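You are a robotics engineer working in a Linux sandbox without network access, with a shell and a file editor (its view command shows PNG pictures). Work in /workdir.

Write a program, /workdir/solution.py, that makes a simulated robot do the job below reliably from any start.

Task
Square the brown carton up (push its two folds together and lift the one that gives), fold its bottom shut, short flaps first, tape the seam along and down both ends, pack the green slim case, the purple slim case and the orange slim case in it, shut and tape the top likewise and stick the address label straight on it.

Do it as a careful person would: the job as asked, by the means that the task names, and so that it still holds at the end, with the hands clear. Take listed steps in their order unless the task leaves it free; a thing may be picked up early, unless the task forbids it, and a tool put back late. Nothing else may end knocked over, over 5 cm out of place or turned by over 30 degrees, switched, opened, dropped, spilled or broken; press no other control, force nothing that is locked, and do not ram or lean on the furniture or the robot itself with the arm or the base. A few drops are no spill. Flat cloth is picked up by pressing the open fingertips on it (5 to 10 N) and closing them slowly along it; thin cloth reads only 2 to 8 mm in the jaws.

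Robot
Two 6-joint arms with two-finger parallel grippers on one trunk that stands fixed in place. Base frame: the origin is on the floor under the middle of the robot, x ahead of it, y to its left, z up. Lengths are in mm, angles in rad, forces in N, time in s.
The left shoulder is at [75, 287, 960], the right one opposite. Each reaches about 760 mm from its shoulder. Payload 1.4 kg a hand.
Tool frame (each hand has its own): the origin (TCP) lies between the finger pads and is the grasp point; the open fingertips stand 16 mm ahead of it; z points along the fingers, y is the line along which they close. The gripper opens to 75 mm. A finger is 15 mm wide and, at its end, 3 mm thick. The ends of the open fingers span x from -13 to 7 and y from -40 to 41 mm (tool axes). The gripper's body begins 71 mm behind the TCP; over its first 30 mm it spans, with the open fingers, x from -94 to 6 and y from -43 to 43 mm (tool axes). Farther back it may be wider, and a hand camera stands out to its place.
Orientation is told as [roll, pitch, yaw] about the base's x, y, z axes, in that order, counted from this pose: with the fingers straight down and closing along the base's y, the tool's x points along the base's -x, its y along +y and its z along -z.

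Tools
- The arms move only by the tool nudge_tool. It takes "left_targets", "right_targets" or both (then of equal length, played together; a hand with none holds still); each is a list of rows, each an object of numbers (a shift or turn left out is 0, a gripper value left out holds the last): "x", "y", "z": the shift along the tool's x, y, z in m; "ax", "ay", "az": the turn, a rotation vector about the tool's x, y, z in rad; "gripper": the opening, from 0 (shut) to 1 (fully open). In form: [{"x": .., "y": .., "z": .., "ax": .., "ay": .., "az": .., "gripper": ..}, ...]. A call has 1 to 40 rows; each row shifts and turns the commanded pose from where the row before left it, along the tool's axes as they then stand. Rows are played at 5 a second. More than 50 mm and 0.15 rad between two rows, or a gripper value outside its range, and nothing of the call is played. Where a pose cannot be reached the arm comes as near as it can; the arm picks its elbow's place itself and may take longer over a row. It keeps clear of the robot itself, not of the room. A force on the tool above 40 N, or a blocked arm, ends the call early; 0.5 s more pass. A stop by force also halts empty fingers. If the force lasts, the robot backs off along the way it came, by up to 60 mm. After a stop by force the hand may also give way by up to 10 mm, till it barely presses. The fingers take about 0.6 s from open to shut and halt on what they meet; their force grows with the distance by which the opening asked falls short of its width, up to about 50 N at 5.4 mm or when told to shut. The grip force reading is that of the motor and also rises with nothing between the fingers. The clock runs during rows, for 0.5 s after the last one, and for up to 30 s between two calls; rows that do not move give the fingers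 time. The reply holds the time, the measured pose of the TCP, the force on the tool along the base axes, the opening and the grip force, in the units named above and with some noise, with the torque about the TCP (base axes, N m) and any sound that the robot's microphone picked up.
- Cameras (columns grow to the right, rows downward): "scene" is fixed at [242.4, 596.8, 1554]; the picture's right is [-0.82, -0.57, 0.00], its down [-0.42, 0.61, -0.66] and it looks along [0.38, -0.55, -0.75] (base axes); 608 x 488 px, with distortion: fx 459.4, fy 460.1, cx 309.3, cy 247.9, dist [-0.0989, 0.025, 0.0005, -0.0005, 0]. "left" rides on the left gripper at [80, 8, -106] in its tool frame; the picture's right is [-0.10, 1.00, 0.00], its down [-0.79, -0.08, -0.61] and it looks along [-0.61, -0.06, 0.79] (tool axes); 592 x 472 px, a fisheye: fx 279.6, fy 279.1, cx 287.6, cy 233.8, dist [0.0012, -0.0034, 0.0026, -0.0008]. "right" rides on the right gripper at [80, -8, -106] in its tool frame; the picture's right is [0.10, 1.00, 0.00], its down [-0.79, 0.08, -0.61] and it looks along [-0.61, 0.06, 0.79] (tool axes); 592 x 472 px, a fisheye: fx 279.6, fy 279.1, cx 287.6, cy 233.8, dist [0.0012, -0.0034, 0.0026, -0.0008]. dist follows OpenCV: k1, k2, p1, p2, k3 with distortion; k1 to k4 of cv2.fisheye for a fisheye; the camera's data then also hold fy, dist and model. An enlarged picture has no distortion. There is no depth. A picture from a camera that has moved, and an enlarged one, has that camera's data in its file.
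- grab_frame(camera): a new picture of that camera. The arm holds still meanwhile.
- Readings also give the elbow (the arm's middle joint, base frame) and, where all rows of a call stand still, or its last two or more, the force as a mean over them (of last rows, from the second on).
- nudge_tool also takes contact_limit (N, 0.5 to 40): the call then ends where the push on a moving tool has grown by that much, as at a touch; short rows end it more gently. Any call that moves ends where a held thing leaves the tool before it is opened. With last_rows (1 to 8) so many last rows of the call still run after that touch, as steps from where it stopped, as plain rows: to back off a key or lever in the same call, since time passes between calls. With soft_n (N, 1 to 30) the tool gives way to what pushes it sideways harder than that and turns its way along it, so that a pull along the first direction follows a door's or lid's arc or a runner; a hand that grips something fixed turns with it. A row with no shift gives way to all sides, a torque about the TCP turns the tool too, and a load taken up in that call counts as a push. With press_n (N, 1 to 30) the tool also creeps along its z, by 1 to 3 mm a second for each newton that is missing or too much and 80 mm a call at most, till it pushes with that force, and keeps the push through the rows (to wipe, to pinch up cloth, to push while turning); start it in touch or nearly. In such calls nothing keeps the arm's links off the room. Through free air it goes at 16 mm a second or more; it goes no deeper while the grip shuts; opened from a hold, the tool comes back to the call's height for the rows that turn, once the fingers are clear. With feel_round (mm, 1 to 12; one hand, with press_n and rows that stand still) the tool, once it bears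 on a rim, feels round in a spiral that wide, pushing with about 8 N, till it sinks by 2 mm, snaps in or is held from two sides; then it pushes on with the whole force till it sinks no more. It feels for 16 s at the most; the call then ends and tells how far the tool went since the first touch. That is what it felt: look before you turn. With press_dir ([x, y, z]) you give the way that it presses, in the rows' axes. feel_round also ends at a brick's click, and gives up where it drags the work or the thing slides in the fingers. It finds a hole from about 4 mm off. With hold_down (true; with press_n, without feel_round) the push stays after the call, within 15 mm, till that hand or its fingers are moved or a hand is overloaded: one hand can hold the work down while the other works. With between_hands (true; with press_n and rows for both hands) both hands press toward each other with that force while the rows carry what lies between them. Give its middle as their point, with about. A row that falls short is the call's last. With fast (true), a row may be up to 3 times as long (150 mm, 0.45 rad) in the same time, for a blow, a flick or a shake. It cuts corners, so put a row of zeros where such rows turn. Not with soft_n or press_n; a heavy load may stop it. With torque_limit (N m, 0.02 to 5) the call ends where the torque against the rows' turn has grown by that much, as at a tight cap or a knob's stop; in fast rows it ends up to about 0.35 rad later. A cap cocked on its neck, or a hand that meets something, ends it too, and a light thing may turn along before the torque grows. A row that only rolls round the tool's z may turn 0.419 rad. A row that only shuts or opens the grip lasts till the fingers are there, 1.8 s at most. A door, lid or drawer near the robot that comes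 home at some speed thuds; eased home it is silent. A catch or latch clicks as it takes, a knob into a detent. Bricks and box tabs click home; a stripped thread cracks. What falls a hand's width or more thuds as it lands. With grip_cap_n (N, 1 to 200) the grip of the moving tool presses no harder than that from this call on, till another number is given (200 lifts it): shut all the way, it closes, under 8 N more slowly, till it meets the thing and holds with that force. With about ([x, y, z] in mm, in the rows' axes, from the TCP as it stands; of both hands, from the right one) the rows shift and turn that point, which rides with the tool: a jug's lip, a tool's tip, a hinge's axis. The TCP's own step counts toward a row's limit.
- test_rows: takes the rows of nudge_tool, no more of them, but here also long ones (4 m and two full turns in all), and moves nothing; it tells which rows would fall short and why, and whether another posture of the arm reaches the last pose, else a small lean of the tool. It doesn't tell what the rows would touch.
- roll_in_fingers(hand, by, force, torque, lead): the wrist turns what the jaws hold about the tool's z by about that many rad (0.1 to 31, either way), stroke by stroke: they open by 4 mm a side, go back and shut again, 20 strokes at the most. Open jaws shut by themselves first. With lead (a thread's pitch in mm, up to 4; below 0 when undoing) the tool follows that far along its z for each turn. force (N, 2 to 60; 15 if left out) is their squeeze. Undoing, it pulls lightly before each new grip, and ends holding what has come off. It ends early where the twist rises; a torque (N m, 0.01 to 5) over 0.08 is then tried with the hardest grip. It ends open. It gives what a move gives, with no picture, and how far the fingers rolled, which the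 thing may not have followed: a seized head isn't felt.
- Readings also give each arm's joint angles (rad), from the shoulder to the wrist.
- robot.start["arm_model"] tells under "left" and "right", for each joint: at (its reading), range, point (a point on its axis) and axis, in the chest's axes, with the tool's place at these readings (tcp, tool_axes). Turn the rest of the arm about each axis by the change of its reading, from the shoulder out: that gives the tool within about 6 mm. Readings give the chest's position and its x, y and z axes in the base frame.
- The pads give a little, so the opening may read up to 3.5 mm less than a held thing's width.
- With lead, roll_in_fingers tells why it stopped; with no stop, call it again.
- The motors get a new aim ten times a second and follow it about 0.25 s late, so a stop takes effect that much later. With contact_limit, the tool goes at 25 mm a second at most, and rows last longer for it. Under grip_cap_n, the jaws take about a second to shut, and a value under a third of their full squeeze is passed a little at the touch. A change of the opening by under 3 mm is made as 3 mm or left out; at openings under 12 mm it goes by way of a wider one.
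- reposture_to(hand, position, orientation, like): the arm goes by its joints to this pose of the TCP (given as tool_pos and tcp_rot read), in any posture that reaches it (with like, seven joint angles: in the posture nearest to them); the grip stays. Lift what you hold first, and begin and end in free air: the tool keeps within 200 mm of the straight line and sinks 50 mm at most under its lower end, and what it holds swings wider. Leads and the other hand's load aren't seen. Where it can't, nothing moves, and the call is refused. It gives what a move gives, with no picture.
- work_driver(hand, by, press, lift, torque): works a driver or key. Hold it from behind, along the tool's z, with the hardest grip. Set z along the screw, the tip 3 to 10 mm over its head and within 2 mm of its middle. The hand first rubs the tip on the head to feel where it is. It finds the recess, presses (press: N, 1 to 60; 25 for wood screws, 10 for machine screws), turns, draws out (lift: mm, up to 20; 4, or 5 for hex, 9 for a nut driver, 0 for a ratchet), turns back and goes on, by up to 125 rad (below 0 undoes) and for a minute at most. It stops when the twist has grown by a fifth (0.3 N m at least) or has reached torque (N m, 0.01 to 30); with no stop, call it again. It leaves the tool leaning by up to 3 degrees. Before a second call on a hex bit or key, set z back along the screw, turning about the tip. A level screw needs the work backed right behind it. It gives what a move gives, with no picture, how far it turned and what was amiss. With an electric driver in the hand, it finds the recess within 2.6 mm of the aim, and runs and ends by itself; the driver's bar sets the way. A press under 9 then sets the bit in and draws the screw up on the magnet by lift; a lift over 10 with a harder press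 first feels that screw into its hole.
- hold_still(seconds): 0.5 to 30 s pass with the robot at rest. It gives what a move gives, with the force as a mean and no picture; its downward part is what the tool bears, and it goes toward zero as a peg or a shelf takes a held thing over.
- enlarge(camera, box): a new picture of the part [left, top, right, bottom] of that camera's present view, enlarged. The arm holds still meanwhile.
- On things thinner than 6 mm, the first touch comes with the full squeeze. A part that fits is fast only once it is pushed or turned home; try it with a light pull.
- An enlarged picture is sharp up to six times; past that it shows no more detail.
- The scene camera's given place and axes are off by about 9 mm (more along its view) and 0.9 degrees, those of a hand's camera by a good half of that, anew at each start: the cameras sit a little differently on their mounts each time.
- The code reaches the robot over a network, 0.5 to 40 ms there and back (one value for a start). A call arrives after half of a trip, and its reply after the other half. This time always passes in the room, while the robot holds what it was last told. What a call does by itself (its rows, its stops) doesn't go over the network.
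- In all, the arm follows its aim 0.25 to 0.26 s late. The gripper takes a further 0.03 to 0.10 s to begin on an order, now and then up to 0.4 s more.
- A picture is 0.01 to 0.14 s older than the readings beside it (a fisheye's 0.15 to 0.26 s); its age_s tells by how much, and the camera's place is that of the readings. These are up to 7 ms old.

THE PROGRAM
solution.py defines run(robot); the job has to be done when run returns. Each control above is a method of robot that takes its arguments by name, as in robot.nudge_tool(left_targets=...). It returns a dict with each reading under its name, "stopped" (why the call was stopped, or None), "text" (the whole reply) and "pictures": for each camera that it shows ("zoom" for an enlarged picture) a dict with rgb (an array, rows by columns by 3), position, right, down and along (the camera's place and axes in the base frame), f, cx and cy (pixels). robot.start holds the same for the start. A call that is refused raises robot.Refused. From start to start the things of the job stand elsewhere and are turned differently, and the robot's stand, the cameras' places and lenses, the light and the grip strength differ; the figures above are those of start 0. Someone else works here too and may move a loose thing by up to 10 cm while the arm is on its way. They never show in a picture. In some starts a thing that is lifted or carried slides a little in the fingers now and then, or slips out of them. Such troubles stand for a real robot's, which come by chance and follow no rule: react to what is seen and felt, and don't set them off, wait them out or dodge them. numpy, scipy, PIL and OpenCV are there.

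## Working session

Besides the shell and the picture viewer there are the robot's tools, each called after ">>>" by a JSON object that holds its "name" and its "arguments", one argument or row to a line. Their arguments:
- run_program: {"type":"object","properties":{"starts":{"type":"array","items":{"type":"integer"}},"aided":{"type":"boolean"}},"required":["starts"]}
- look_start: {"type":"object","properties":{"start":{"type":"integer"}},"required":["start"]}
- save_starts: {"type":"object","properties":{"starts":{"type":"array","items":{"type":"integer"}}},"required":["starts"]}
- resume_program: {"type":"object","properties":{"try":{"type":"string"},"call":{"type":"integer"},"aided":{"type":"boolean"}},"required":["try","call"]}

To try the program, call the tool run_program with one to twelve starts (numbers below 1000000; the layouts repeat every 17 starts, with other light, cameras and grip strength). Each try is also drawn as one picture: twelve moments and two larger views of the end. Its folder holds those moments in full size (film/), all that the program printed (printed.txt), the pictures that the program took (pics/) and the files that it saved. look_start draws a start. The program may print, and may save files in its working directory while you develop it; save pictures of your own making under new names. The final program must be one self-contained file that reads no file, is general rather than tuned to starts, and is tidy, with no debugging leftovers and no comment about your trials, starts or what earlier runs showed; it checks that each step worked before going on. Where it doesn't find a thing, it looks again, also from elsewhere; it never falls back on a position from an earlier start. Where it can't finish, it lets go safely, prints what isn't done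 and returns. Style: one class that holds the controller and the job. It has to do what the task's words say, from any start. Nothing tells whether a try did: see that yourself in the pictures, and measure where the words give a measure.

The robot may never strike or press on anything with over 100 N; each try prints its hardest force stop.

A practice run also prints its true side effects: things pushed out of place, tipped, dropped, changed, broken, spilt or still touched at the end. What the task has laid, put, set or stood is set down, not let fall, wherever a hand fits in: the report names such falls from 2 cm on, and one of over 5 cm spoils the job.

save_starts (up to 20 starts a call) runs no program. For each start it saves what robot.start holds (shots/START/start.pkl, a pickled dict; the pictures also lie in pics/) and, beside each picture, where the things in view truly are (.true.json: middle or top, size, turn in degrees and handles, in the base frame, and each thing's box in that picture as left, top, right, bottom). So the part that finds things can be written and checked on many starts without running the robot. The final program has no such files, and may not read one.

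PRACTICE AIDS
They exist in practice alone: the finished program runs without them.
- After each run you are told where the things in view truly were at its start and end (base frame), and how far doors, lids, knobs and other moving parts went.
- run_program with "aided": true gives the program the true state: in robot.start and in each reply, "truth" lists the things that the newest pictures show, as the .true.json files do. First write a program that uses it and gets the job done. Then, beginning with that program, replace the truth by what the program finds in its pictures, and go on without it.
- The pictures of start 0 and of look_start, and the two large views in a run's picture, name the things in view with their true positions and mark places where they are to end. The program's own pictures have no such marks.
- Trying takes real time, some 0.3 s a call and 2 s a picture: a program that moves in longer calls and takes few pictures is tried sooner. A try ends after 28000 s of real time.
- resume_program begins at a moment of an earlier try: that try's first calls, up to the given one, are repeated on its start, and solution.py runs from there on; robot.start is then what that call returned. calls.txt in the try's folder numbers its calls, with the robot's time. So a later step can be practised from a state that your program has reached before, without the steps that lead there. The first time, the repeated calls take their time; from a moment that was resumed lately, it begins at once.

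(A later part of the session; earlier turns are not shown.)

```bash
cd /workdir; cat src/0_geometry.py src/1_vision.py src/2_shapes.py
```

```text
"""Sets up a flat carton, packs three cases into it, tapes it shut and labels it.

Lengths are in mm, forces in N, joint angles in rad and all other angles in degrees.
"""
from collections import namedtuple

import cv2
import numpy as np
from scipy.optimize import lsq_linear
from scipy.spatial.transform import Rotation

HANDS = ('left', 'right')
CAMERAS = HANDS + ('scene',)
SIDE = {'left': 1, 'right': -1}
X, Y, UP = np.eye(3)
ZERO = np.zeros(3)
FINGERS_DOWN = np.diag([-1., 1., -1.])
TABLE = 740.

# The arms: joint ranges, servo stiffness (N m/rad), and the lag that friction leaves when a joint moves up or down.
LOW = np.array([-2.583, -1.536, 0.45, -1.536, 0.035, -2.059])
HIGH = np.array([3.019, 2.059, 3.054, 1.536, 3.107, 2.059])
STIFFNESS = np.array([80., 80., 80., 10., 10., 10.])
FRICTION_UP = np.array([7.5, 16.5, 15., 15.5, 15.5, 15.5]) / 1000
FRICTION_DOWN = np.array([-5., -21., -18., -19., -15., -12.]) / 1000
# What the motors do not read: the links' give per N m of gravity and per rad of servo lag, and the first joint's play.
SAG = np.radians([0., .05, .03, .27, .63, 1.3])
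FLEX = np.array([.05, .05, .03, .11, .17, .2])
PLAY = np.array([.0022, 0., 0., 0., 0., 0.])
TIP = np.array([-1., 0., 16.])

# The tool point `at` is to be at p, with the tool's axes R, and to push with `force` there.
Aim = namedtuple('Aim', 'p R at force grip', defaults=(TIP, ZERO, None))


def vec(*values):
    return np.array(values, float)


def length(v):
    return float(np.sqrt(np.dot(v, v)))


def unit(v):
    return np.asarray(v, float) / length(v)


def cross(a, b):
    return vec(a[1] * b[2] - a[2] * b[1], a[2] * b[0] - a[0] * b[2], a[0] * b[1] - a[1] * b[0])


def cos(degrees):
    return np.cos(np.radians(degrees))


def sin(degrees):
    return np.sin(np.radians(degrees))


def heading(v):
    return float(np.degrees(np.arctan2(v[1], v[0])))


def matrix(rotation_vector):
    return cv2.Rodrigues(np.asarray(rotation_vector, float))[0]


def rotvec(R):
    return Rotation.from_matrix(R).as_rotvec()


def turn(axis, degrees):
    return matrix(unit(axis) * np.radians(degrees))


def leaned(x, top=ZERO):
    """Tool axes with the fingers down and x along `x`, then the wrist leaned toward `top` by its length in degrees."""
    x = unit(x)
    return matrix(np.radians(cross(UP, top))) @ np.column_stack([x, cross(-UP, x), -UP])


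def shifted(aim, by=ZERO, **changes):
    return aim._replace(**{'p': aim.p + by, 'grip': None, **changes})


def chain(hand, q):
    """The joints' places and axes, and the TCP with the tool's axes."""
    s = SIDE[hand]
    base = vec(60, 300 * s, 960)
    swing = matrix(UP * -s * q[0])
    upper, fore, wrist = (swing @ matrix(Y * angle) for angle in np.cumsum(q[1:4]))
    neck = wrist @ matrix(X * -s * (q[4] - np.pi / 2))
    tool = neck @ matrix(UP * -s * q[5])
    shoulder = base + 20 * swing[:, 0]
    elbow = shoulder + 264 * upper[:, 2]
    pitch = elbow + fore @ vec(-60, 0, 245)
    centre = pitch + 74 * wrist[:, 2]
    axes = [-s * UP, swing[:, 1], swing[:, 1], swing[:, 1], -s * wrist[:, 0], -s * neck[:, 2]]
    places = [base, shoulder, elbow, pitch, centre, centre]
    return np.array(places), np.array(axes), centre + tool @ vec(44, 0, 166.3), tool


def forward(hand, q):
    return chain(hand, q)[2:]


def jacobian(hand, q, at=ZERO):
    """Motion of the tool point `at` (m) and turn of the tool per rad of each joint."""
    places, axes, p, R = chain(hand, q)
    return np.vstack([np.cross(axes, (p + R @ at - places) / 1000).T, axes.T])


def inverse(hand, p, R):
    s = SIDE[hand]
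    centre = p - R @ vec(44, 0, 166.3) - vec(60, 300 * s, 960)
    yaw = np.arctan2(centre[1], centre[0])
    M = matrix(UP * -yaw) @ R
    pitch = (np.arctan2(M[0, 2], M[2, 2]) + .5) % (2 * np.pi) - .5
    side = -np.arcsin(np.clip(M[1, 2], -1, 1))
    N = matrix(X * -side) @ matrix(Y * -pitch) @ M
    out, high = np.hypot(*centre[:2]) - 20 - 74 * np.sin(pitch), centre[2] - 74 * np.cos(pitch)
    fore = np.hypot(60, 245)
    bend = np.arccos(np.clip((out ** 2 + high ** 2 - 264 ** 2 - fore ** 2) / (2 * 264 * fore), -1, 1))
    q2 = np.arctan2(out, high) - np.arctan2(fore * np.sin(bend), 264 + fore * np.cos(bend))
    q3 = bend + np.arctan2(60, 245)
    return vec(-s * yaw, q2, q3, pitch - q2 - q3, np.pi / 2 - s * side, -s * np.arctan2(N[1, 0], N[0, 0]))


def gravity(hand, q):
    """The torque of the arm's own weight on each joint."""
    places, axes, p, R = chain(hand, q)
    centres = np.vstack([(places[1:4] + places[2:5]) / 2, places[4], p + R @ vec(-35, 0, -95)])
    weights = np.triu(np.tile(9.81 * vec(1.2, 1., .4, .4, .7), (6, 1)), -1)
    levers = (weights @ centres - weights.sum(1)[:, None] * places) / 1000
    return (np.cross(levers, -UP) * axes).sum(1)


def flex(hand, q, lag):
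    """How far the links stand from where the motors read them, their fixed offsets aside."""
    return SAG * gravity(hand, q) - FLEX * lag - PLAY * np.tanh(lag / .003)


# Joint angles (degrees) from which the cameras are calibrated; the first is the resting place.
SURVEY = {
    'left': [(-25, -38, 128, 62, 78, -30), (38, 31, 63, 74, 137, -82), (66, 38, 102, 63, 168, -56),
             (-11, -34, 149, -18, 90, -53), (48, 6, 161, -60, 143, -48), (56, 40, 61, 77, 158, 80),
             (39, 40, 46, 73, 130, 79), (44, 17, 76, 79, 105, 95), (43, 13, 65, 71, 91, 46),
             (-41, 1, 161, -31, 24, 109), (-18, 15, 161, -63, 59, 57), (12, -37, 153, -32, 71, 101),
             (-24, 24, 47, 79, 57, -25)],
    'right': [(0, -25, 116, 66, 75, 0), (52, 46, 61, 57, 149, -70), (66, 32, 49, 78, 169, -20),
              (43, -26, 107, 42, 94, -68), (3, -26, 104, 50, 55, -87), (59, 27, 145, -78, 142, -88),
              (46, 34, 137, -66, 103, -76), (-10, -37, 149, -3, 61, -32), (48, 16, 135, -63, 77, 82),
              (-12, -1, 115, 70, 17, 72), (40, 30, 54, 73, 75, 92), (60, 14, 85, 60, 112, 107),
              (55, 57, 43, 59, 148, 44)]}
# Further postures from which either hand looks for what did not show.
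LOOKOUTS = (-25, -38, 128, 62, 78, -30), (5, 5, 95, 62, 85, 0), (35, 0, 95, 70, 105, 40)
# Likely size of each camera's errors: six joint offsets, shift and twist of the mount, focal length.
SPREAD = np.array([[.03] * 6 + [4.] * 3 + [.006] * 3 + [.005]] * 2 + [[0.] * 6 + [7.] * 3 + [.01] * 3 + [.005]])


def pixels(shot, local):
    """Pixels of points given in the camera's axes."""
    off_axis = np.hypot(local[..., 0], local[..., 1]) + 1e-9
    k = shot['dist']
    if shot['model'] == 'fisheye':
        angle = np.arctan2(off_axis, local[..., 2])
        radius = angle * np.polyval([*k[::-1], 1], np.minimum(angle, 1.4) ** 2)
    else:
        radius = off_axis / np.maximum(local[..., 2], .01 * off_axis)
        radius = radius * np.polyval([k[1], k[0], 1], np.minimum(radius, 1.2) ** 2)
    scale = vec(shot['f'], shot['fy']) / (1 + shot['stretch'])
    return local[..., :2] * (radius / off_axis)[..., None] * scale + (shot['cx'], shot['cy'])


def project(shot, points):
    return pixels(shot, (np.asarray(points, float) - shot['place']) @ shot['axes'])


def rays(shot, where):
    """Unit rays in the camera's axes through these pixels."""
    K = np.array([[shot['f'], 0, shot['cx']], [0, shot['fy'], shot['cy']], [0, 0, 1]])
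    undistort = cv2.fisheye.undistortPoints if shot['model'] == 'fisheye' else cv2.undistortPoints
    flat = undistort(np.asarray(where, float).reshape(-1, 1, 2), K, np.array(shot['dist'], float))[:, 0]
    along = np.column_stack([flat, np.ones(len(flat))])
    return along / np.linalg.norm(along, axis=1, keepdims=True)


def block(xs, ys, zs):
    return np.array([(x, y, z) for x in xs for y in ys for z in zs], float)


def rod(a, b, radius):
    side = unit(cross(b - a, vec(.3, .5, .8)))
    ring = [radius * (side * cos(t) + cross(unit(b - a), side) * sin(t)) for t in range(0, 360, 45)]
    return np.array([a + (b - a) * t + r for t in np.linspace(0, 1, 4) for r in ring])


def robot_parts(hand, q, opening):
    """Point clouds of the arm's convex parts: fingers, rail and motor first."""
    places, axes, p, R = chain(hand, q)
    profile = ((16, -5, 2), (-12, -31, 7), (-33, -50, 16), (-51, -95, 24), (-70, -95, 26))
    parts = [np.vstack([block((x, 7), (s * opening / 2, s * (opening / 2 + thick)), (z,)) for z, x, thick in pair])
             for s in (1, -1) for pair in zip(profile, profile[1:])]
    parts += [block((-97, -45, 7), (-44, 0, 44), (-68, -92)), rod(vec(-46, 0, -90), vec(-46, 0, -200), 34),
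              rod(vec(-20, 8 * SIDE[hand], -126), vec(105, 8 * SIDE[hand], -126), 22)]
    links = [rod(places[i] - 30 * unit(places[i + 1] - places[i]), places[i + 1] + 30 * unit(places[i + 1] - places[i]), 52)
             for i in (1, 2, 3)]
    bend = places[2] + turn(axes[2], -45) @ (places[3] - places[2]) * .3
    links.append(np.vstack([rod(places[2], bend, 55), rod(bend, places[3], 45)]))
    return [part @ R.T + p for part in parts] + links


def hidden(shot, margin):
    """Where the arms, or the screens named in the picture, hide the room."""
    mask = np.zeros(shot['rgb'].shape[:2], np.uint8)
    parts = [part for hand, (q, opening) in shot['arms'].items()
             for part in robot_parts(hand, q, opening)[:9 if hand == shot['camera'] else None]]
    for part in parts + shot.get('screens', []):
        local = (part - shot['place']) @ shot['axes']
        local = local[local[:, 2] > .1 * np.linalg.norm(local, axis=1)]
        if len(local) > 2:
            cv2.fillConvexPoly(mask, cv2.convexHull(pixels(shot, local).astype(np.int32)), 1)
    return cv2.dilate(mask, np.ones((2 * margin + 1,) * 2, np.uint8)) > 0


def features(shot):
    """Rays and descriptors of the picture's landmarks."""
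    grey = cv2.resize(cv2.cvtColor(shot['rgb'], cv2.COLOR_RGB2GRAY), None, fx=2, fy=2, interpolation=cv2.INTER_CUBIC)
    free = cv2.resize((~hidden(shot, 20)).astype(np.uint8), None, fx=2, fy=2, interpolation=cv2.INTER_NEAREST)
    points, looks = cv2.SIFT_create(1500, contrastThreshold=.02, enable_precise_upscale=True).detectAndCompute(grey, free)
    if len(points) < 2:
        return np.tile(UP, (2, 1)), np.zeros((2, 128), np.float32)
    return rays(shot, np.array([point.pt for point in points]) / 2 - .25), np.sqrt(looks / looks.sum(1, keepdims=True))


def matches(a, b):
    """Index pairs of the landmarks that two pictures share."""
    alike = a['looks'] @ b['looks'].T
    j = alike.argmax(1)
    second, first = np.partition(alike, -2, 1)[:, -2:].T
    i = np.flatnonzero((alike.argmax(0)[j] == np.arange(len(j))) & (1 - first < .6 * (1 - second)))
    A, B = a['rays'][i], b['rays'][j[i]]
    skew = np.cross(A @ a['axes'].T, B @ b['axes'].T) @ unit(a['place'] - b['place'] + 1e-6)
    keep = (A[:, 2] > .3) & (B[:, 2] > .3) & (abs(skew) < .15)
    if keep.sum() < 15:
        return []
    i, A, B = i[keep], A[keep], B[keep]
    agree = cv2.findEssentialMat(A[:, :2] / A[:, 2:], B[:, :2] / B[:, 2:], np.eye(3), cv2.RANSAC, .999, .004)[1]
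    return [] if agree is None or agree.sum() < 14 else [(k, j[k]) for k in i[agree.ravel() > 0]]


def sightings(shots):
    """Picture number, landmark number and ray for each sighting of a landmark seen at least three times."""
    leader, groups = {}, {}

    def root(key):
        while leader.setdefault(key, key) != key:
            key = leader[key]
        return key

    shots = [dict(shot, **dict(zip(('rays', 'looks'), features(shot)))) for shot in shots]
    for a in range(len(shots)):
        for b in range(a):
            for i, j in matches(shots[a], shots[b]):
                leader[root((a, i))] = root((b, j))
    for key in list(leader):
        groups.setdefault(root(key), []).append(key)
    tracks = [[key for key in group if sum(key[0] == other[0] for other in group) == 1] for group in groups.values()]
    tracks = [t for t in tracks if len(t) >= 3 and np.ptp([shots[a]['place'] for a, _ in t], axis=0).max() > 60]
    if len(tracks) < 40:
        raise RuntimeError('too few landmarks to calibrate the cameras')
    seen = [(a, n, shots[a]['rays'][i]) for n, track in enumerate(tracks) for a, i in track]
    return [np.array(column) for column in zip(*seen)]


def ray_misses(origins, directions, landmark, weights):
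    """Each ray's angular miss of the point nearest to all rays of its landmark."""
    across = (np.eye(3) - directions[:, :, None] * directions[:, None]) * weights[:, None, None]
    terms = np.concatenate([across, across @ origins[:, :, None]], 2)
    sums = np.add.reduceat(terms, np.flatnonzero(np.diff(landmark, prepend=-1)))
    points = np.linalg.solve(sums[:, :, :3] + 1e-9 * np.eye(3), sums[:, :, 3:])[landmark, :, 0] - origins
    return points / np.linalg.norm(points, axis=1, keepdims=True) - directions


def ramp(values, zero, one):
    return np.clip((values - zero) / (one - zero), 0, 1)


def table_colour(shot):
    """The commonest colourless shade on the table in this picture."""
    where = project(shot, block(np.arange(360, 640, 8), np.arange(-380, 580, 8), (TABLE,))).round().astype(int)
    where = where[((where >= 0) & (where < shot['rgb'].shape[1::-1])).all(1)]
    where = where[~hidden(shot, 5)[where[:, 1], where[:, 0]]]
    colours = np.log(cv2.blur(shot['rgb'], (3, 3))[where[:, 1], where[:, 0]] + 3.)
    colours = colours[colours[:, 1] > np.percentile(colours[:, 1], 80) - .45]
    warmth = colours[:, 0] - colours[:, 2]
    return np.median(colours[warmth < np.percentile(warmth, 15) + .12], 0)


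def likeness(shot, kind):
    """Per pixel: 1 where it has the colour of `kind`, -1 where it has not, 0 where the picture cannot tell."""
    raw = cv2.GaussianBlur(shot['rgb'].astype(np.float32), (0, 0), .8)
    red, green, blue = np.moveaxis(np.log(raw + 3) - shot['table'], 2, 0)
    a, b = red - green, green - blue
    lit = ramp(np.maximum(red, green), -1.5, -1.1)
    if kind == 'card':
        match = (2 * ramp(b, .07, .23) * ramp(a, -.05, .05) - 1) * ramp(a, .6, .5) * lit
    elif kind == 'red':
        match = 2 * ramp(a - b, .2, .45) * ramp(a, .25, .45) * ramp(b, -.25, -.15) * lit - 1
    elif kind == 'orange':
        match = 2 * ramp(a, .3, .5) * ramp(a - .6 * b, .1, .25) * ramp(b, .15, .3) - 1
    elif kind == 'green':
        match = 2 * ramp(a, -.08, -.22) * ramp(green, -.1, -.3) - 1
    elif kind == 'purple':
        match = 2 * ramp(b, -.1, -.3) * ramp(a, 0, .08) - 1
    else:
        white = ramp(blue, .12, .32) * ramp(abs(b), .25, .15)
        match = 2 * cv2.morphologyEx(white, cv2.MORPH_CLOSE, np.ones((7, 7))) - 1
    return (match * ~hidden(shot, 3) * (raw.max(2) > 6)).astype(np.float32)


def sample(shot, image, points):
    """The image's values at a grid of points in the room; 0 outside the picture."""
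    ahead = (points - shot['place']) @ shot['axes'][:, 2] > .3 * np.linalg.norm(points - shot['place'], axis=-1)
    return cv2.remap(image, project(shot, points).astype(np.float32), None, cv2.INTER_LINEAR) * ahead.astype(np.float32)


def plane(centre, u, v, half_u, half_v, step):
    a, b = np.meshgrid(np.arange(-half_u, half_u + 1, step), np.arange(-half_v, half_v + 1, step))
    return centre + a[..., None] * u + b[..., None] * v


def sweep(shots, kind, size, centre, reach):
    """Middle and heading of the level rectangle near `centre` that best shows the colour, with none of it around."""
    maps = [likeness(shot, kind) for shot in shots]
    inner, outer = (tuple(side // 4 + rim | 1 for side in size) for rim in (0, 10))
    best = []
    for angle in range(-90, 90, 6):
        grid = plane(centre, *turn(UP, angle)[:, :2].T, reach, reach, 4)
        votes = sum(sample(shot, image, grid) for shot, image in zip(shots, maps))
        within, around = (cv2.boxFilter(np.maximum(votes, 0), -1, box, normalize=False) for box in (inner, outer))
        score = cv2.blur(votes, inner) - (around - within) / (np.prod(outer) - np.prod(inner))
        best.append((score.max(), *grid.reshape(-1, 3)[score.argmax()], angle))
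    return np.array(max(best)[1:])


def window(shot, kind, centre, radius):
    """The colour's likeness as a lens without distortion would see it round `centre`, and that lens."""
    ahead = unit(centre - shot['place'])
    right = unit(cross(shot['axes'][:, 1], ahead))
    axes = np.column_stack([right, cross(ahead, right), ahead])
    distance = max(length(centre - shot['place']), .7 * radius)
    grid = plane(shot['place'] + distance * ahead, right, axes[:, 1], radius, radius, radius / 200)[:401, :401]
    return sample(shot, likeness(shot, kind), grid), shot['place'], axes, 200 * distance / radius


def outline(view, parts):
    image, place, axes, focal = view
    mask = np.zeros(image.shape, np.uint8)
    for part in parts:
        local = (part - place) @ axes
        corners = 200 + focal * local[:, :2] / np.maximum(local[:, 2:], 20)
        cv2.fillConvexPoly(mask, cv2.convexHull((16 * corners).astype(np.int32)), 1, cv2.LINE_8, 4)
    return mask


def fit(shots, kind, shape, start, steps, radius):
    """The values near `start` for which the convex parts of shape(*values) best cover the colour in all pictures.

    Also gives the share of the shape that shows the colour, from -1 to 1, in the pictures that see it.
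    """
    views = [window(shot, kind, np.vstack(shape(*start)).mean(0), radius) for shot in shots]

    def score(values):
        parts = shape(*values)
        return sum(np.vdot(view[0], outline(view, parts)) for view in views)

    values, best = np.array(start, float), score(start)
    for scale in .5 ** np.arange(6):
        for _ in range(12):
            before = values
            for step in np.diag(steps)[np.nonzero(steps)] * scale:
                for trial in (values + step, values - step):
                    if (found := score(trial)) > best + 30 * scale:
                        values, best = trial, found
                        break
            if values is before:
                break
    masks = [outline(view, shape(*values)) for view in views]
    seen = sum(np.vdot(abs(view[0]), mask) for view, mask in zip(views, masks))
    return values, best / max(seen, .25 * max(mask.sum() for mask in masks), 1)


def lying(points, x, y, z, angle):
    """Points of a thing's own frame, for that thing at this place and heading."""
    return points @ turn(UP, angle).T + vec(x, y, z)


def axes_of(place):
    """A thing's origin, and the level directions along and across its heading."""
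    return vec(*place[:3]), *turn(UP, place[3])[:, :2].T


def disc(x, y, radius, zs):
    return np.array([(x + radius * cos(t), y + radius * sin(t), z) for t in range(0, 360, 20) for z in zs])


def carton_panels(centre, u, v, w, upper=(0, 0, 0, 0), lower=(0, 0, 0, 0)):
    """Walls and flaps of the carton, whose axis is w; the flaps' angles are those at +u, -u, +v and -v."""
    panels = []
    walls = ((u, 113, v, 88, 47), (-u, 113, v, 88, 47), (v, 88, u, 113, 50.5), (-v, 88, u, 113, 50.5))
    for (out, away, along, half, high), *angles in zip(walls, upper, lower):
        edge = centre + out * away + np.outer((-1, 1), along) * half
        hinge = centre + out * away + np.outer((-1, 1), along) * (half - 9)
        panels.append(np.vstack([edge + w * high, edge - w * high]))
        for end, angle in zip((w, -w), angles):
            panels.append(np.vstack([hinge + end * high, hinge + end * (high + 86 * cos(angle)) - out * 86 * sin(angle)]))
    return panels


def flat_shape(*place):
    return [lying(block((-135.5, 135.5), (-194, 194), (1, 10)), *place)]


def tube_shape(x, y, z, angle, lower, lean, left, right):
    """The carton lying on a short wall, open toward the robot, its long walls leaning to the left by `lean`."""
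    foot, ahead, v = axes_of((x, y, z, angle))
    u = UP * cos(lean) + v * sin(lean)
    return carton_panels(foot + 113 * u, u, v, -ahead, (0, 0, left, right), (lower,) * 4)


def standing_shape(x, y, z, angle, lower, *upper):
    """The carton with its axis upright, z being the height of its walls' middle."""
    middle, u, v = axes_of((x, y, z, angle))
    return carton_panels(middle, u, v, UP, upper, (lower,) * 4)


def case_shape(*place):
    halves = (77, 18, 11), (69, 26, 11), (69, 18, 19), (73.5, 22.5, 15.5)
    return [lying(np.vstack([block((-a, a), (-b, b), (19 - c, 19 + c)) for a, b, c in halves]), *place)]


def gun_shape(*place):
    """The tape gun's red parts, handle and hub; its origin is under the handle's middle and it heads for its roller."""
    return [lying(block((-62, 62), (-11, 11), (17, 41)), *place), lying(disc(126, 25, 37, (55, 57)), *place)]


def label_shape(*place):
    return [lying(block((-57, 57), (-38, 38), (75,)), *place)]


def held_label(aside, along, twist):
    """The label as it droops from the fingers, in the tool's frame."""
    return block((-38, 38), (0,), (-15, 99)) @ (turn(Y, twist) @ turn(X, -9)).T + TIP + (aside, 0, along)


# Colour, shape, size and height of the patch to search for, and the radius that holds the thing.
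THINGS = {'flat carton': ('card', flat_shape, (271, 386), 8, 280), 'tape gun': ('red', gun_shape, (124, 24), 35, 190),
          'address label': ('white', label_shape, (114, 76), 75, 110),
          **{colour + ' case': (colour, case_shape, (150, 50), 25, 130) for colour in ('green', 'purple', 'orange')}}
CASES = ('green case', 'purple case', 'orange case')
OPEN, SHUT = (0, 0, 0, 0), (90, 90, 90, 90)
TUBE_STEPS, STANDING_STEPS = (30, 30, 0, 5, 0, 5, 5, 5), (20, 20, 0, 4, 0, 0, 0, 4, 4)


def leftover(shots, parts):
    """The share of card that shows just outside these parts."""
    outside = inside = 0
    for shot in shots:
        view = window(shot, 'card', np.vstack(parts).mean(0), 290)
        mask = outline(view, parts)
        rim = cv2.dilate(mask, np.ones((41, 41))) - cv2.dilate(mask, np.ones((7, 7)))
        outside += (view[0][rim > 0] > .5).sum()
        inside += (view[0][mask > 0] > .5).sum()
    return outside / max(inside, 1)


def tape_shown(shots, top, u, v):
    """For the near end, the seam and the far end: how much warmer in colour than the card beside it each seen bit is."""
    faces = (-u, -UP, (14, 32, 50)), (UP, u, range(-100, 101, 20)), (u, -UP, (14, 32, 50))
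    shown = [{} for _ in faces]
    for shot in shots:
        colour = np.log(cv2.blur(shot['rgb'], (3, 3)) + np.float32(3))
        warmth, free = colour[..., 0] - colour[..., 2], np.float32(~hidden(shot, 3))
        for bits, (out, along, places) in zip(shown, faces):
            for place in places:
                centre = top + 113.5 * u * (out @ u) + along * place
                grids = [plane(centre + aside * v, along, v, 4, 10, 2) for aside in (0, 48, -48)]
                middle, *sides = (sample(shot, warmth, grid).mean() if sample(shot, free, grid).min() > .9 else None for grid in grids)
                sides = [side for side in sides if side is not None]
                if sides and middle is not None and unit(shot['place'] - centre) @ out > .2:
                    bits[place] = max(bits.get(place, -1), middle - np.mean(sides))
    return [np.array(list(bits.values())) for bits in shown]


# How the fingers' sloping edge meets each flap as it folds: the flap's angle, the offset along its hinge, the edge's
# rise, swing and roll, the flap's distance from the fingertips, and the downward force.
FOLDS = {'far': ((0, -10, 17, 15, 10, 34, 9), (12, -10, 17, 15, 10, 32, 9), (45, -10, 17, 15, 10, 26, 6),
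                 (80, -10, 28, 15, 10, 22, 5), (120, -10, 47, 9, 6, 22, 5)),
         'near': ((0, -12, 17, 18, -18, 34, 9), (12, -12, 17, 18, -18, 32, 9), (45, -12, 17, 18, -18, 26, 6),
                  (80, -12, 22, 18, -18, 22, 5), (110, -12, 22, 18, -18, 22, 10)),
         'left': ((0, 0, 18, 0, 18, 32, 10), (12, 0, 18, 0, 18, 32, 10), (30, 5, 18, 0, 15, 30, 8),
                  (50, 10, 18, 0, 12, 28, 9), (90, 20, 13, 0, 7, 24, 12)),
         'right': ((0, 60, -14, 0, 14, 22, 8), (20, 60, -14, 0, 14, 22, 9), (40, 60, -6, 0, 12, 22, 9),
                   (90, 40, 14, 0, 8, 18, 6))}
SKID, HEEL = unit((-45, 0, -49)), vec(-5, 0, 16)
# The tape gun in the left hand: its roller, its hub and its outline.
ROLLER, HUB = vec(186.5, 34.5, 0), disc(80, -25, 37, (-31,))
HELD_GUN = block((-108, 16), (-11, 11), (-16, 8)), np.vstack([disc(80, -25, 56, (-33, 25)), disc(186, 30, 16, (-33, 25))])
# The weight of each held thing, and its centre in the tool's frame.
WEIGHTS = {'tape gun': (3.7, vec(75, -15, 0)), **dict.fromkeys(CASES, (.6, vec(-22, 0, 12)))}
```

```bash
cd /workdir; cat src/4_motion.py src/5_find.py
```

```text
class CartonJob:
    """The controller of both arms and the job that it does."""

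    def __init__(self, robot):
        self.robot = robot
        self.reading = dict(robot.start)
        self.sounds = []
        self.errors = dict(zip(CAMERAS, np.zeros(SPREAD.shape)))
        self.greys, self.places, self.twists = {}, {}, {}
        self.table, self.work, self.packing, self.room, self.gun_home = TABLE, None, None, None, None
        self.roller_at, self.aside, self.packed, self.labelled = ROLLER, 0., {}, False
        self.held = dict.fromkeys(HANDS)
        self.sent, self.lead, self.aim, self.wanted = {}, {}, {}, {}
        self.stand_still()

    @staticmethod
    def require(condition, trouble):
        if not condition:
            raise RuntimeError(trouble)

    # ---- Moving the arms ----

    def call(self, control, **arguments):
        try:
            reply = getattr(self.robot, control)(**arguments)
        except self.robot.Refused as refusal:
            raise RuntimeError(f'{control} was refused: {refusal}') from None
        self.reading.update({name: value for name, value in reply.items() if name != 'pictures'})
        self.sounds += [line for line in reply['text'].split('\n') if line.startswith('heard')]
        return reply

    def motors(self, hand):
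        return np.delete(self.reading[hand + '_joint angles'], 2)

    def joints(self, hand):
        """The joints' true angles."""
        q = self.motors(hand)
        return q + self.errors[hand][:6] + flex(hand, q, self.sent[hand] - q)

    def point(self, hand, at=None):
        p, R = forward(hand, self.joints(hand))
        return p + R @ (self.aim[hand].at if at is None else at)

    def opening(self, hand):
        return self.reading[hand + '_grip_width']

    def stand_still(self):
        """Takes the arms' present places as their aims, as the robot does after a stop."""
        for hand in HANDS:
            self.sent[hand], self.lead[hand] = self.motors(hand), np.zeros(6)
            self.aim_here(hand)

    def aim_here(self, hand, force=ZERO):
        self.wanted[hand] = self.joints(hand)
        p, R = forward(hand, self.wanted[hand])
        self.aim[hand] = Aim(p + R @ TIP, R, TIP, force)

    def lag_for(self, hand, q, aim):
        """The servo lag that bears the hand's load and makes the aim's force."""
        weight, centre = WEIGHTS.get(self.held[hand], (0., ZERO))
        torque = jacobian(hand, q, aim.at)[:3].T @ aim.force + weight * jacobian(hand, q, centre)[2]
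        return torque / STIFFNESS

    def joint_range(self, hand):
        return LOW + self.errors[hand][:6] + .04, HIGH + self.errors[hand][:6] - .04

    def slack(self, hand, aim):
        """How far (rad) an aim keeps inside the joints' ranges."""
        q = inverse(hand, aim.p - aim.R @ aim.at, aim.R)
        low, high = self.joint_range(hand)
        return min((q - low).min(), (high - q).min())

    def roomiest(self, hand, aims, enough=.15):
        """The first aim with enough slack, or else the one with the most."""
        return max(aims, key=lambda aim: min(self.slack(hand, aim), enough))

    def solve(self, hand, aim, near):
        """True joint angles for an aim. Where the joints run out, the tool's axes give way before its point does."""
        q = inverse(hand, aim.p - aim.R @ aim.at, aim.R)
        low, high = self.joint_range(hand)
        if (q > low).all() and (q < high).all():
            return q
        q, weights = np.clip(near, low, high), vec(1, 1, 1, .03, .03, .03)
        for _ in range(30):
            p, R = forward(hand, q)
            miss = np.r_[(aim.p - p - R @ aim.at) / 1000, rotvec(aim.R @ R.T)] * weights
            system = np.vstack([jacobian(hand, q, aim.at) * weights[:, None], .01 * np.eye(6)])
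            bounds = np.maximum(low - q, -.2), np.minimum(high - q, .2)
            step = lsq_linear(system, np.r_[miss, np.zeros(6)], bounds, 'bvls').x
            q = q + step
            if abs(step).max() < 5e-4:
                break
        return q

    def command_for(self, hand, q, aim):
        """Motor angles that bring the joints to q against friction, load and the aim's force."""
        self.lead[hand] = np.clip(self.lead[hand] + 12 * (q - self.wanted[hand]), np.minimum(FRICTION_DOWN, self.lead[hand]),
                                  np.maximum(FRICTION_UP, self.lead[hand]))
        self.wanted[hand] = q
        lag = self.lead[hand] + self.lag_for(hand, q, aim)
        return np.clip(q - self.errors[hand][:6] - flex(hand, q, lag) + lag, LOW + .003, HIGH - .003)

    def leg(self, ends, step, swing, by_joints):
        """The motor angles of each hand on its way to its next aim."""
        starts, count = {}, 1
        for hand, end in ends.items():
            old, q = self.aim[hand], self.wanted[hand]
            start = Aim(old.p + old.R @ (end.at - old.at), old.R, end.at, old.force)
            spin = rotvec(start.R.T @ end.R)
            travel = self.solve(hand, end, np.clip(inverse(hand, end.p - end.R @ end.at, end.R), LOW, HIGH)) - q if by_joints else 0
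            starts[hand] = start, spin, q, travel
            count = max(count, length(end.p - start.p) / step, length(end.force - start.force) / 4,
                        np.degrees(max(length(spin), np.abs(travel).max())) / swing)
        count = int(np.ceil(count - 1e-6))
        for share in np.arange(1, count + 1) / count:
            row = {}
            for hand, (start, spin, q, travel) in starts.items():
                end = self.aim[hand] = ends[hand]
                aim = Aim(start.p + share * (end.p - start.p), start.R @ matrix(share * spin), end.at,
                          start.force + share * (end.force - start.force))
                q = q + share * travel if by_joints else self.solve(hand, aim, self.wanted[hand])
                row[hand] = self.command_for(hand, q, aim), end.grip
            yield row

    def rows_to(self, targets):
        """Rows for nudge_tool that lead to these motor angles, each within the tool's limits."""
        count = 1
        while True:
            rows = {hand: [] for hand in targets}
            for hand, (q, grip) in targets.items():
                poses = [forward(hand, angles) for angles in np.linspace(self.sent[hand], q, count + 1)]
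                for (p0, R0), (p1, R1) in zip(poses, poses[1:]):
                    rows[hand].append(np.r_[R0.T @ (p1 - p0) / 1000, rotvec(R0.T @ R1)].round(9))
            if all(length(row[:3]) < .049 and length(row[3:]) < .148 for hand in rows for row in rows[hand]):
                break
            count += 1
        for hand, (q, grip) in targets.items():
            self.sent[hand] = q
            opening = {} if grip is None else {'gripper': float(np.clip(grip / 75, 0, 1))}
            rows[hand] = [dict(zip(('x', 'y', 'z', 'ax', 'ay', 'az'), row.tolist()), **opening) for row in rows[hand]]
        return rows

    def move(self, left=None, right=None, step=25, swing=6, rest=1, by_joints=False, **options):
        """Takes each hand through its aim or list of aims, `step` mm and `swing` degrees a row at most."""
        ways = {hand: [way] if isinstance(way, Aim) else list(way) for hand, way in zip(HANDS, (left, right)) if way}
        rows = {hand: [] for hand in ways}
        for i in range(max(map(len, ways.values()))):
            for targets in self.leg({hand: way[min(i, len(way) - 1)] for hand, way in ways.items()}, step, swing, by_joints):
                for hand, more in self.rows_to(targets).items():
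                    rows[hand] += more
        rows = {hand: rows[hand] + [{'x': 0.}] * rest for hand in rows}
        for first in range(0, len(next(iter(rows.values()))), 40):
            reply = self.call('nudge_tool', **{hand + '_targets': rows[hand][first:first + 40] for hand in rows}, **options)
            if reply['stopped']:
                self.stand_still()
                raise RuntimeError(f"the arms were stopped: {reply['stopped']}")
            if 'out of reach' in reply['text']:
                self.regain_command(ways)
                self.require(all(length(self.point(hand, way[-1].at) - way[-1].p) < 20 for hand, way in ways.items()),
                             'an arm could not reach its place')
                return

    def regain_command(self, hands):
        """After rows fell short, orders the arms to where they stand, so that their command is known again."""
        for hand in hands:
            self.call('reposture_to', hand=hand, position=list(self.reading[hand + '_tool_pos']),
                      orientation=list(self.reading[hand + '_tcp_rot']))
            self.sent[hand], self.lead[hand] = self.motors(hand), np.zeros(6)
            self.aim_here(hand)

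    def go(self, hand, *aims, **options):
        self.move(**{hand: aims}, **options)

    def together(self, *stages, **options):
        """Moves through stages that each hold an aim for both hands."""
        self.move(**{hand: [stage[hand] for stage in stages] for hand in stages[0]}, **options)

    def grip(self, hands, opening, cap=200):
        self.move(**{hand: shifted(self.aim[hand], grip=opening) for hand in hands}, rest=5, grip_cap_n=cap)

    def settle(self, *hands, within=1.2):
        """Corrects what friction has left of the way to the aims."""
        for _ in range(4):
            off = [hand for hand in hands if length(self.point(hand) - self.aim[hand].p) > within]
            if not off:
                return
            for hand in off:
                miss = self.wanted[hand] - self.joints(hand)
                lead = self.lead[hand] + miss
                fresh = (miss * lead <= 0) | (abs(lead) < .006)
                lead = np.where(fresh, .7 * np.where(miss > 0, FRICTION_UP, FRICTION_DOWN), lead)
                lead = np.where(abs(miss) < .002, self.lead[hand], lead)
                self.lead[hand] = np.clip(lead, 2.2 * FRICTION_DOWN, 2.2 * FRICTION_UP)
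            self.move(**{hand: shifted(self.aim[hand]) for hand in off})

    def push(self, hand):
        """The force at the aim's point that the arm exerts beyond friction and load."""
        q, aim = self.motors(hand), self.aim[hand]
        lag = self.sent[hand] - q - self.lead[hand] - self.lag_for(hand, q, aim._replace(force=ZERO))
        J = jacobian(hand, q, aim.at)[:3]
        return np.linalg.solve(J @ (J.T / STIFFNESS[:, None]), J @ lag)

    def touch(self, aims, way, force, search=24):
        """Moves each hand on from its aim along `way` till it is held back, and presses there with `force`."""
        going = dict(aims)
        for depth in range(4, search + 1, 5):
            self.move(**{hand: shifted(aim, way * depth) for hand, aim in going.items()}, step=8)
            going = {hand: aim for hand, aim in going.items() if (self.aim[hand].p - self.point(hand)) @ way < 3.5}
            if not going:
                break
        self.require(not going, 'a hand did not meet what it reached for')
        self.move(**{hand: shifted(aim, way * ((self.point(hand) - aim.p) @ way), force=aim.force + way * force)
                     for hand, aim in aims.items()})

    def posture(self, hand, degrees, grip=0):
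        return Aim(*forward(hand, np.radians(degrees)), ZERO, grip=grip)

    def park(self, *hands, grip=0):
        self.move(**{hand: self.posture(hand, SURVEY[hand][0], grip) for hand in hands}, by_joints=True)

    # ---- Calibration ----

    def look(self, camera):
        """A new picture with the camera's true place and axes."""
        shot = dict(self.call('grab_frame', camera=camera)['pictures'][camera], camera=camera, table=self.greys.get(camera))
        shot['arms'] = {hand: (self.joints(hand), self.opening(hand)) for hand in HANDS}
        p, R = forward('left', self.joints('left'))
        shot['screens'] = [part @ R.T + p for part in HELD_GUN] if self.held['left'] == 'tape gun' else []
        place, axes = shot['position'], np.column_stack([shot['right'], shot['down'], shot['along']])
        if camera in HANDS:
            p, R = self.reading[camera + '_tool_pos'], self.reading[camera + '_tcp_rot']
            R = Rotation.from_euler('xyz', R).as_matrix() @ FINGERS_DOWN
            place, axes = R.T @ (place - p), R.T @ axes
            shot['angles'] = self.joints(camera) - self.errors[camera][:6]
        shot['mount'] = place, Rotation.from_matrix(axes).as_matrix()
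        return self.placed(shot, self.errors[camera])

    @staticmethod
    def placed(shot, error):
        p, R = forward(shot['camera'], shot['angles'] + error[:6]) if 'angles' in shot else (ZERO, np.eye(3))
        place, axes = shot['mount']
        return dict(shot, place=p + R @ (place + error[6:9]), axes=R @ matrix(error[9:12]) @ axes, stretch=error[12])

    def survey(self):
        """Pictures of the room from many postures of both arms."""
        self.park(*HANDS)
        shots = [self.look('scene')]
        for hand in HANDS:
            for degrees in SURVEY[hand][1:]:
                self.go(hand, self.posture(hand, degrees), by_joints=True, step=45, swing=8, rest=2)
                shots.append(self.look(hand))
            self.park(hand)
        return shots

    def calibrate(self):
        """Fits the joint offsets and camera mounts so that all sightings of each landmark meet."""
        shots = self.survey()
        picture, landmark, ray = sightings(shots)
        camera = np.array([CAMERAS.index(shot['camera']) for shot in shots])
        angle = np.arccos(ray[:, 2]) + 1e-9
        free = np.flatnonzero(SPREAD)

        def errors(x):
            return np.bincount(free, x * SPREAD.flat[free], SPREAD.size).reshape(SPREAD.shape)

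        def misses(x, weights):
            error = errors(x)
            views = [self.placed(shot, error[c]) for shot, c in zip(shots, camera)]
            wide = angle * (1 + error[camera[picture], 12])
            local = np.column_stack([ray[:, :2] * (np.sin(wide) / np.sin(angle))[:, None], np.cos(wide)])
            directions = (np.array([view['axes'] for view in views])[picture] @ local[:, :, None])[:, :, 0]
            return ray_misses(np.array([view['place'] for view in views])[picture], directions, landmark, weights ** 2)

        def residuals(x, weights, scale):
            return np.r_[(misses(x, weights) * weights[:, None]).ravel() / (5 * scale), x]

        x, weights = np.zeros(len(free)), np.ones(len(ray))
        for scale in np.geomspace(.04, .002, 12):
            for _ in range(3):
                miss = np.linalg.norm(misses(x, weights), axis=1)
                weights = 1 / (1 + (miss / (2 * scale)) ** 2)
            now = residuals(x, weights, scale)
            J = np.array([residuals(x + 1e-3 * nudge, weights, scale) - now for nudge in np.eye(len(x))]).T * 1e3
            x = x - np.linalg.solve(J.T @ J, J.T @ now)
        self.require(np.median(miss) < .005, 'the cameras could not be calibrated')
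        self.errors = dict(zip(CAMERAS, errors(x)))
        for hand in HANDS:
            self.aim_here(hand)
        self.greys = {camera: table_colour(self.look(camera)) for camera in CAMERAS}

    # ---- Finding things ----

    def looks(self, cameras=CAMERAS):
        return [self.look(camera) for camera in cameras]

    def looks_from(self, degrees, free=HANDS):
        self.retreat(*free)
        self.move(**{hand: self.posture(hand, degrees, None) for hand in free}, by_joints=True, rest=2)
        return self.looks()

    def spot(self, name, shots, near=None):
        """Place and heading of a thing on the table, or None if these pictures do not show it."""
        kind, shape, size, height, radius = THINGS[name]
        if 'carton' in self.places:
            shots = [dict(shot, screens=shot['screens'] + standing_shape(*self.places['carton'])) for shot in shots]
        centre, reach = (vec(500, 100, 0), 560) if near is None else (vec(*near[:2], 0), radius + 110)
        guess = sweep(shots, kind, size, centre + UP * (self.table + height), reach) - (0, 0, height, 0)
        fits = [fit(shots, kind, shape, guess + (0, 0, 0, flip), (6, 6, 2, 3), radius)
                for flip in ((0, 180) if shape is gun_shape else (0,))]
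        place, quality = max(fits, key=lambda found: found[1])
        return place if quality > .5 and abs(place[2] - self.table) < 25 else None

    def find(self, name, shots=None, free=HANDS):
        """Where a thing lies now; the free hands look from elsewhere if it does not show."""
        place = self.spot(name, shots or self.looks(), self.places.get(name))
        for degrees in LOOKOUTS:
            if place is None:
                place = self.spot(name, self.looks_from(degrees, free))
        self.require(place is not None, f'the {name} was not found')
        self.places[name] = place
        return place

    def retreat(self, *hands, height=260):
        """Lifts these hands straight up till they pass over all that stands on the table."""
        for hand in hands:
            self.aim_here(hand)
        low = {hand: self.table + height - self.point(hand)[2] for hand in hands}
        if any(rise > 0 for rise in low.values()):
            self.move(**{hand: shifted(self.aim[hand], UP * rise) for hand, rise in low.items() if rise > 0})

    def come_to(self, find, hover):
        """Takes the hands to hover(place) and looks again, till the thing is still where they went."""
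        place = find()
        for _ in range(4):
            self.move(**hover(place), by_joints=True, rest=2)
            earlier, place = place, find()
            if length(place[:2] - earlier[:2]) < 15:
                return place
        raise RuntimeError('a thing kept moving')

    def match(self, shape, guesses, steps, shots):
        """The values of the carton's shape near one of the guesses, or None if the pictures show no such shape."""
        fits = [fit(shots, 'card', shape, guess, steps, 290) for guess in guesses]
        fits = [(values, quality, leftover(shots, shape(*values))) for values, quality in fits]
        values, quality, left = max(fits, key=lambda found: found[1] - 2 * found[2])
        return values if quality > .85 - .05 * len(self.packed) and left < .06 else None

    def follow(self, shape, guesses, steps, cameras=CAMERAS):
        """Matches the carton's shape; if both hands are free, they look from elsewhere where it does not show."""
        values = self.match(shape, guesses, steps, self.looks(cameras))
        for degrees in LOOKOUTS[:2]:
            if values is None and cameras == CAMERAS:
                values = self.match(shape, guesses, steps, self.looks_from(degrees))
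        self.require(values is not None, 'the carton is not as it should be')
        return values
```

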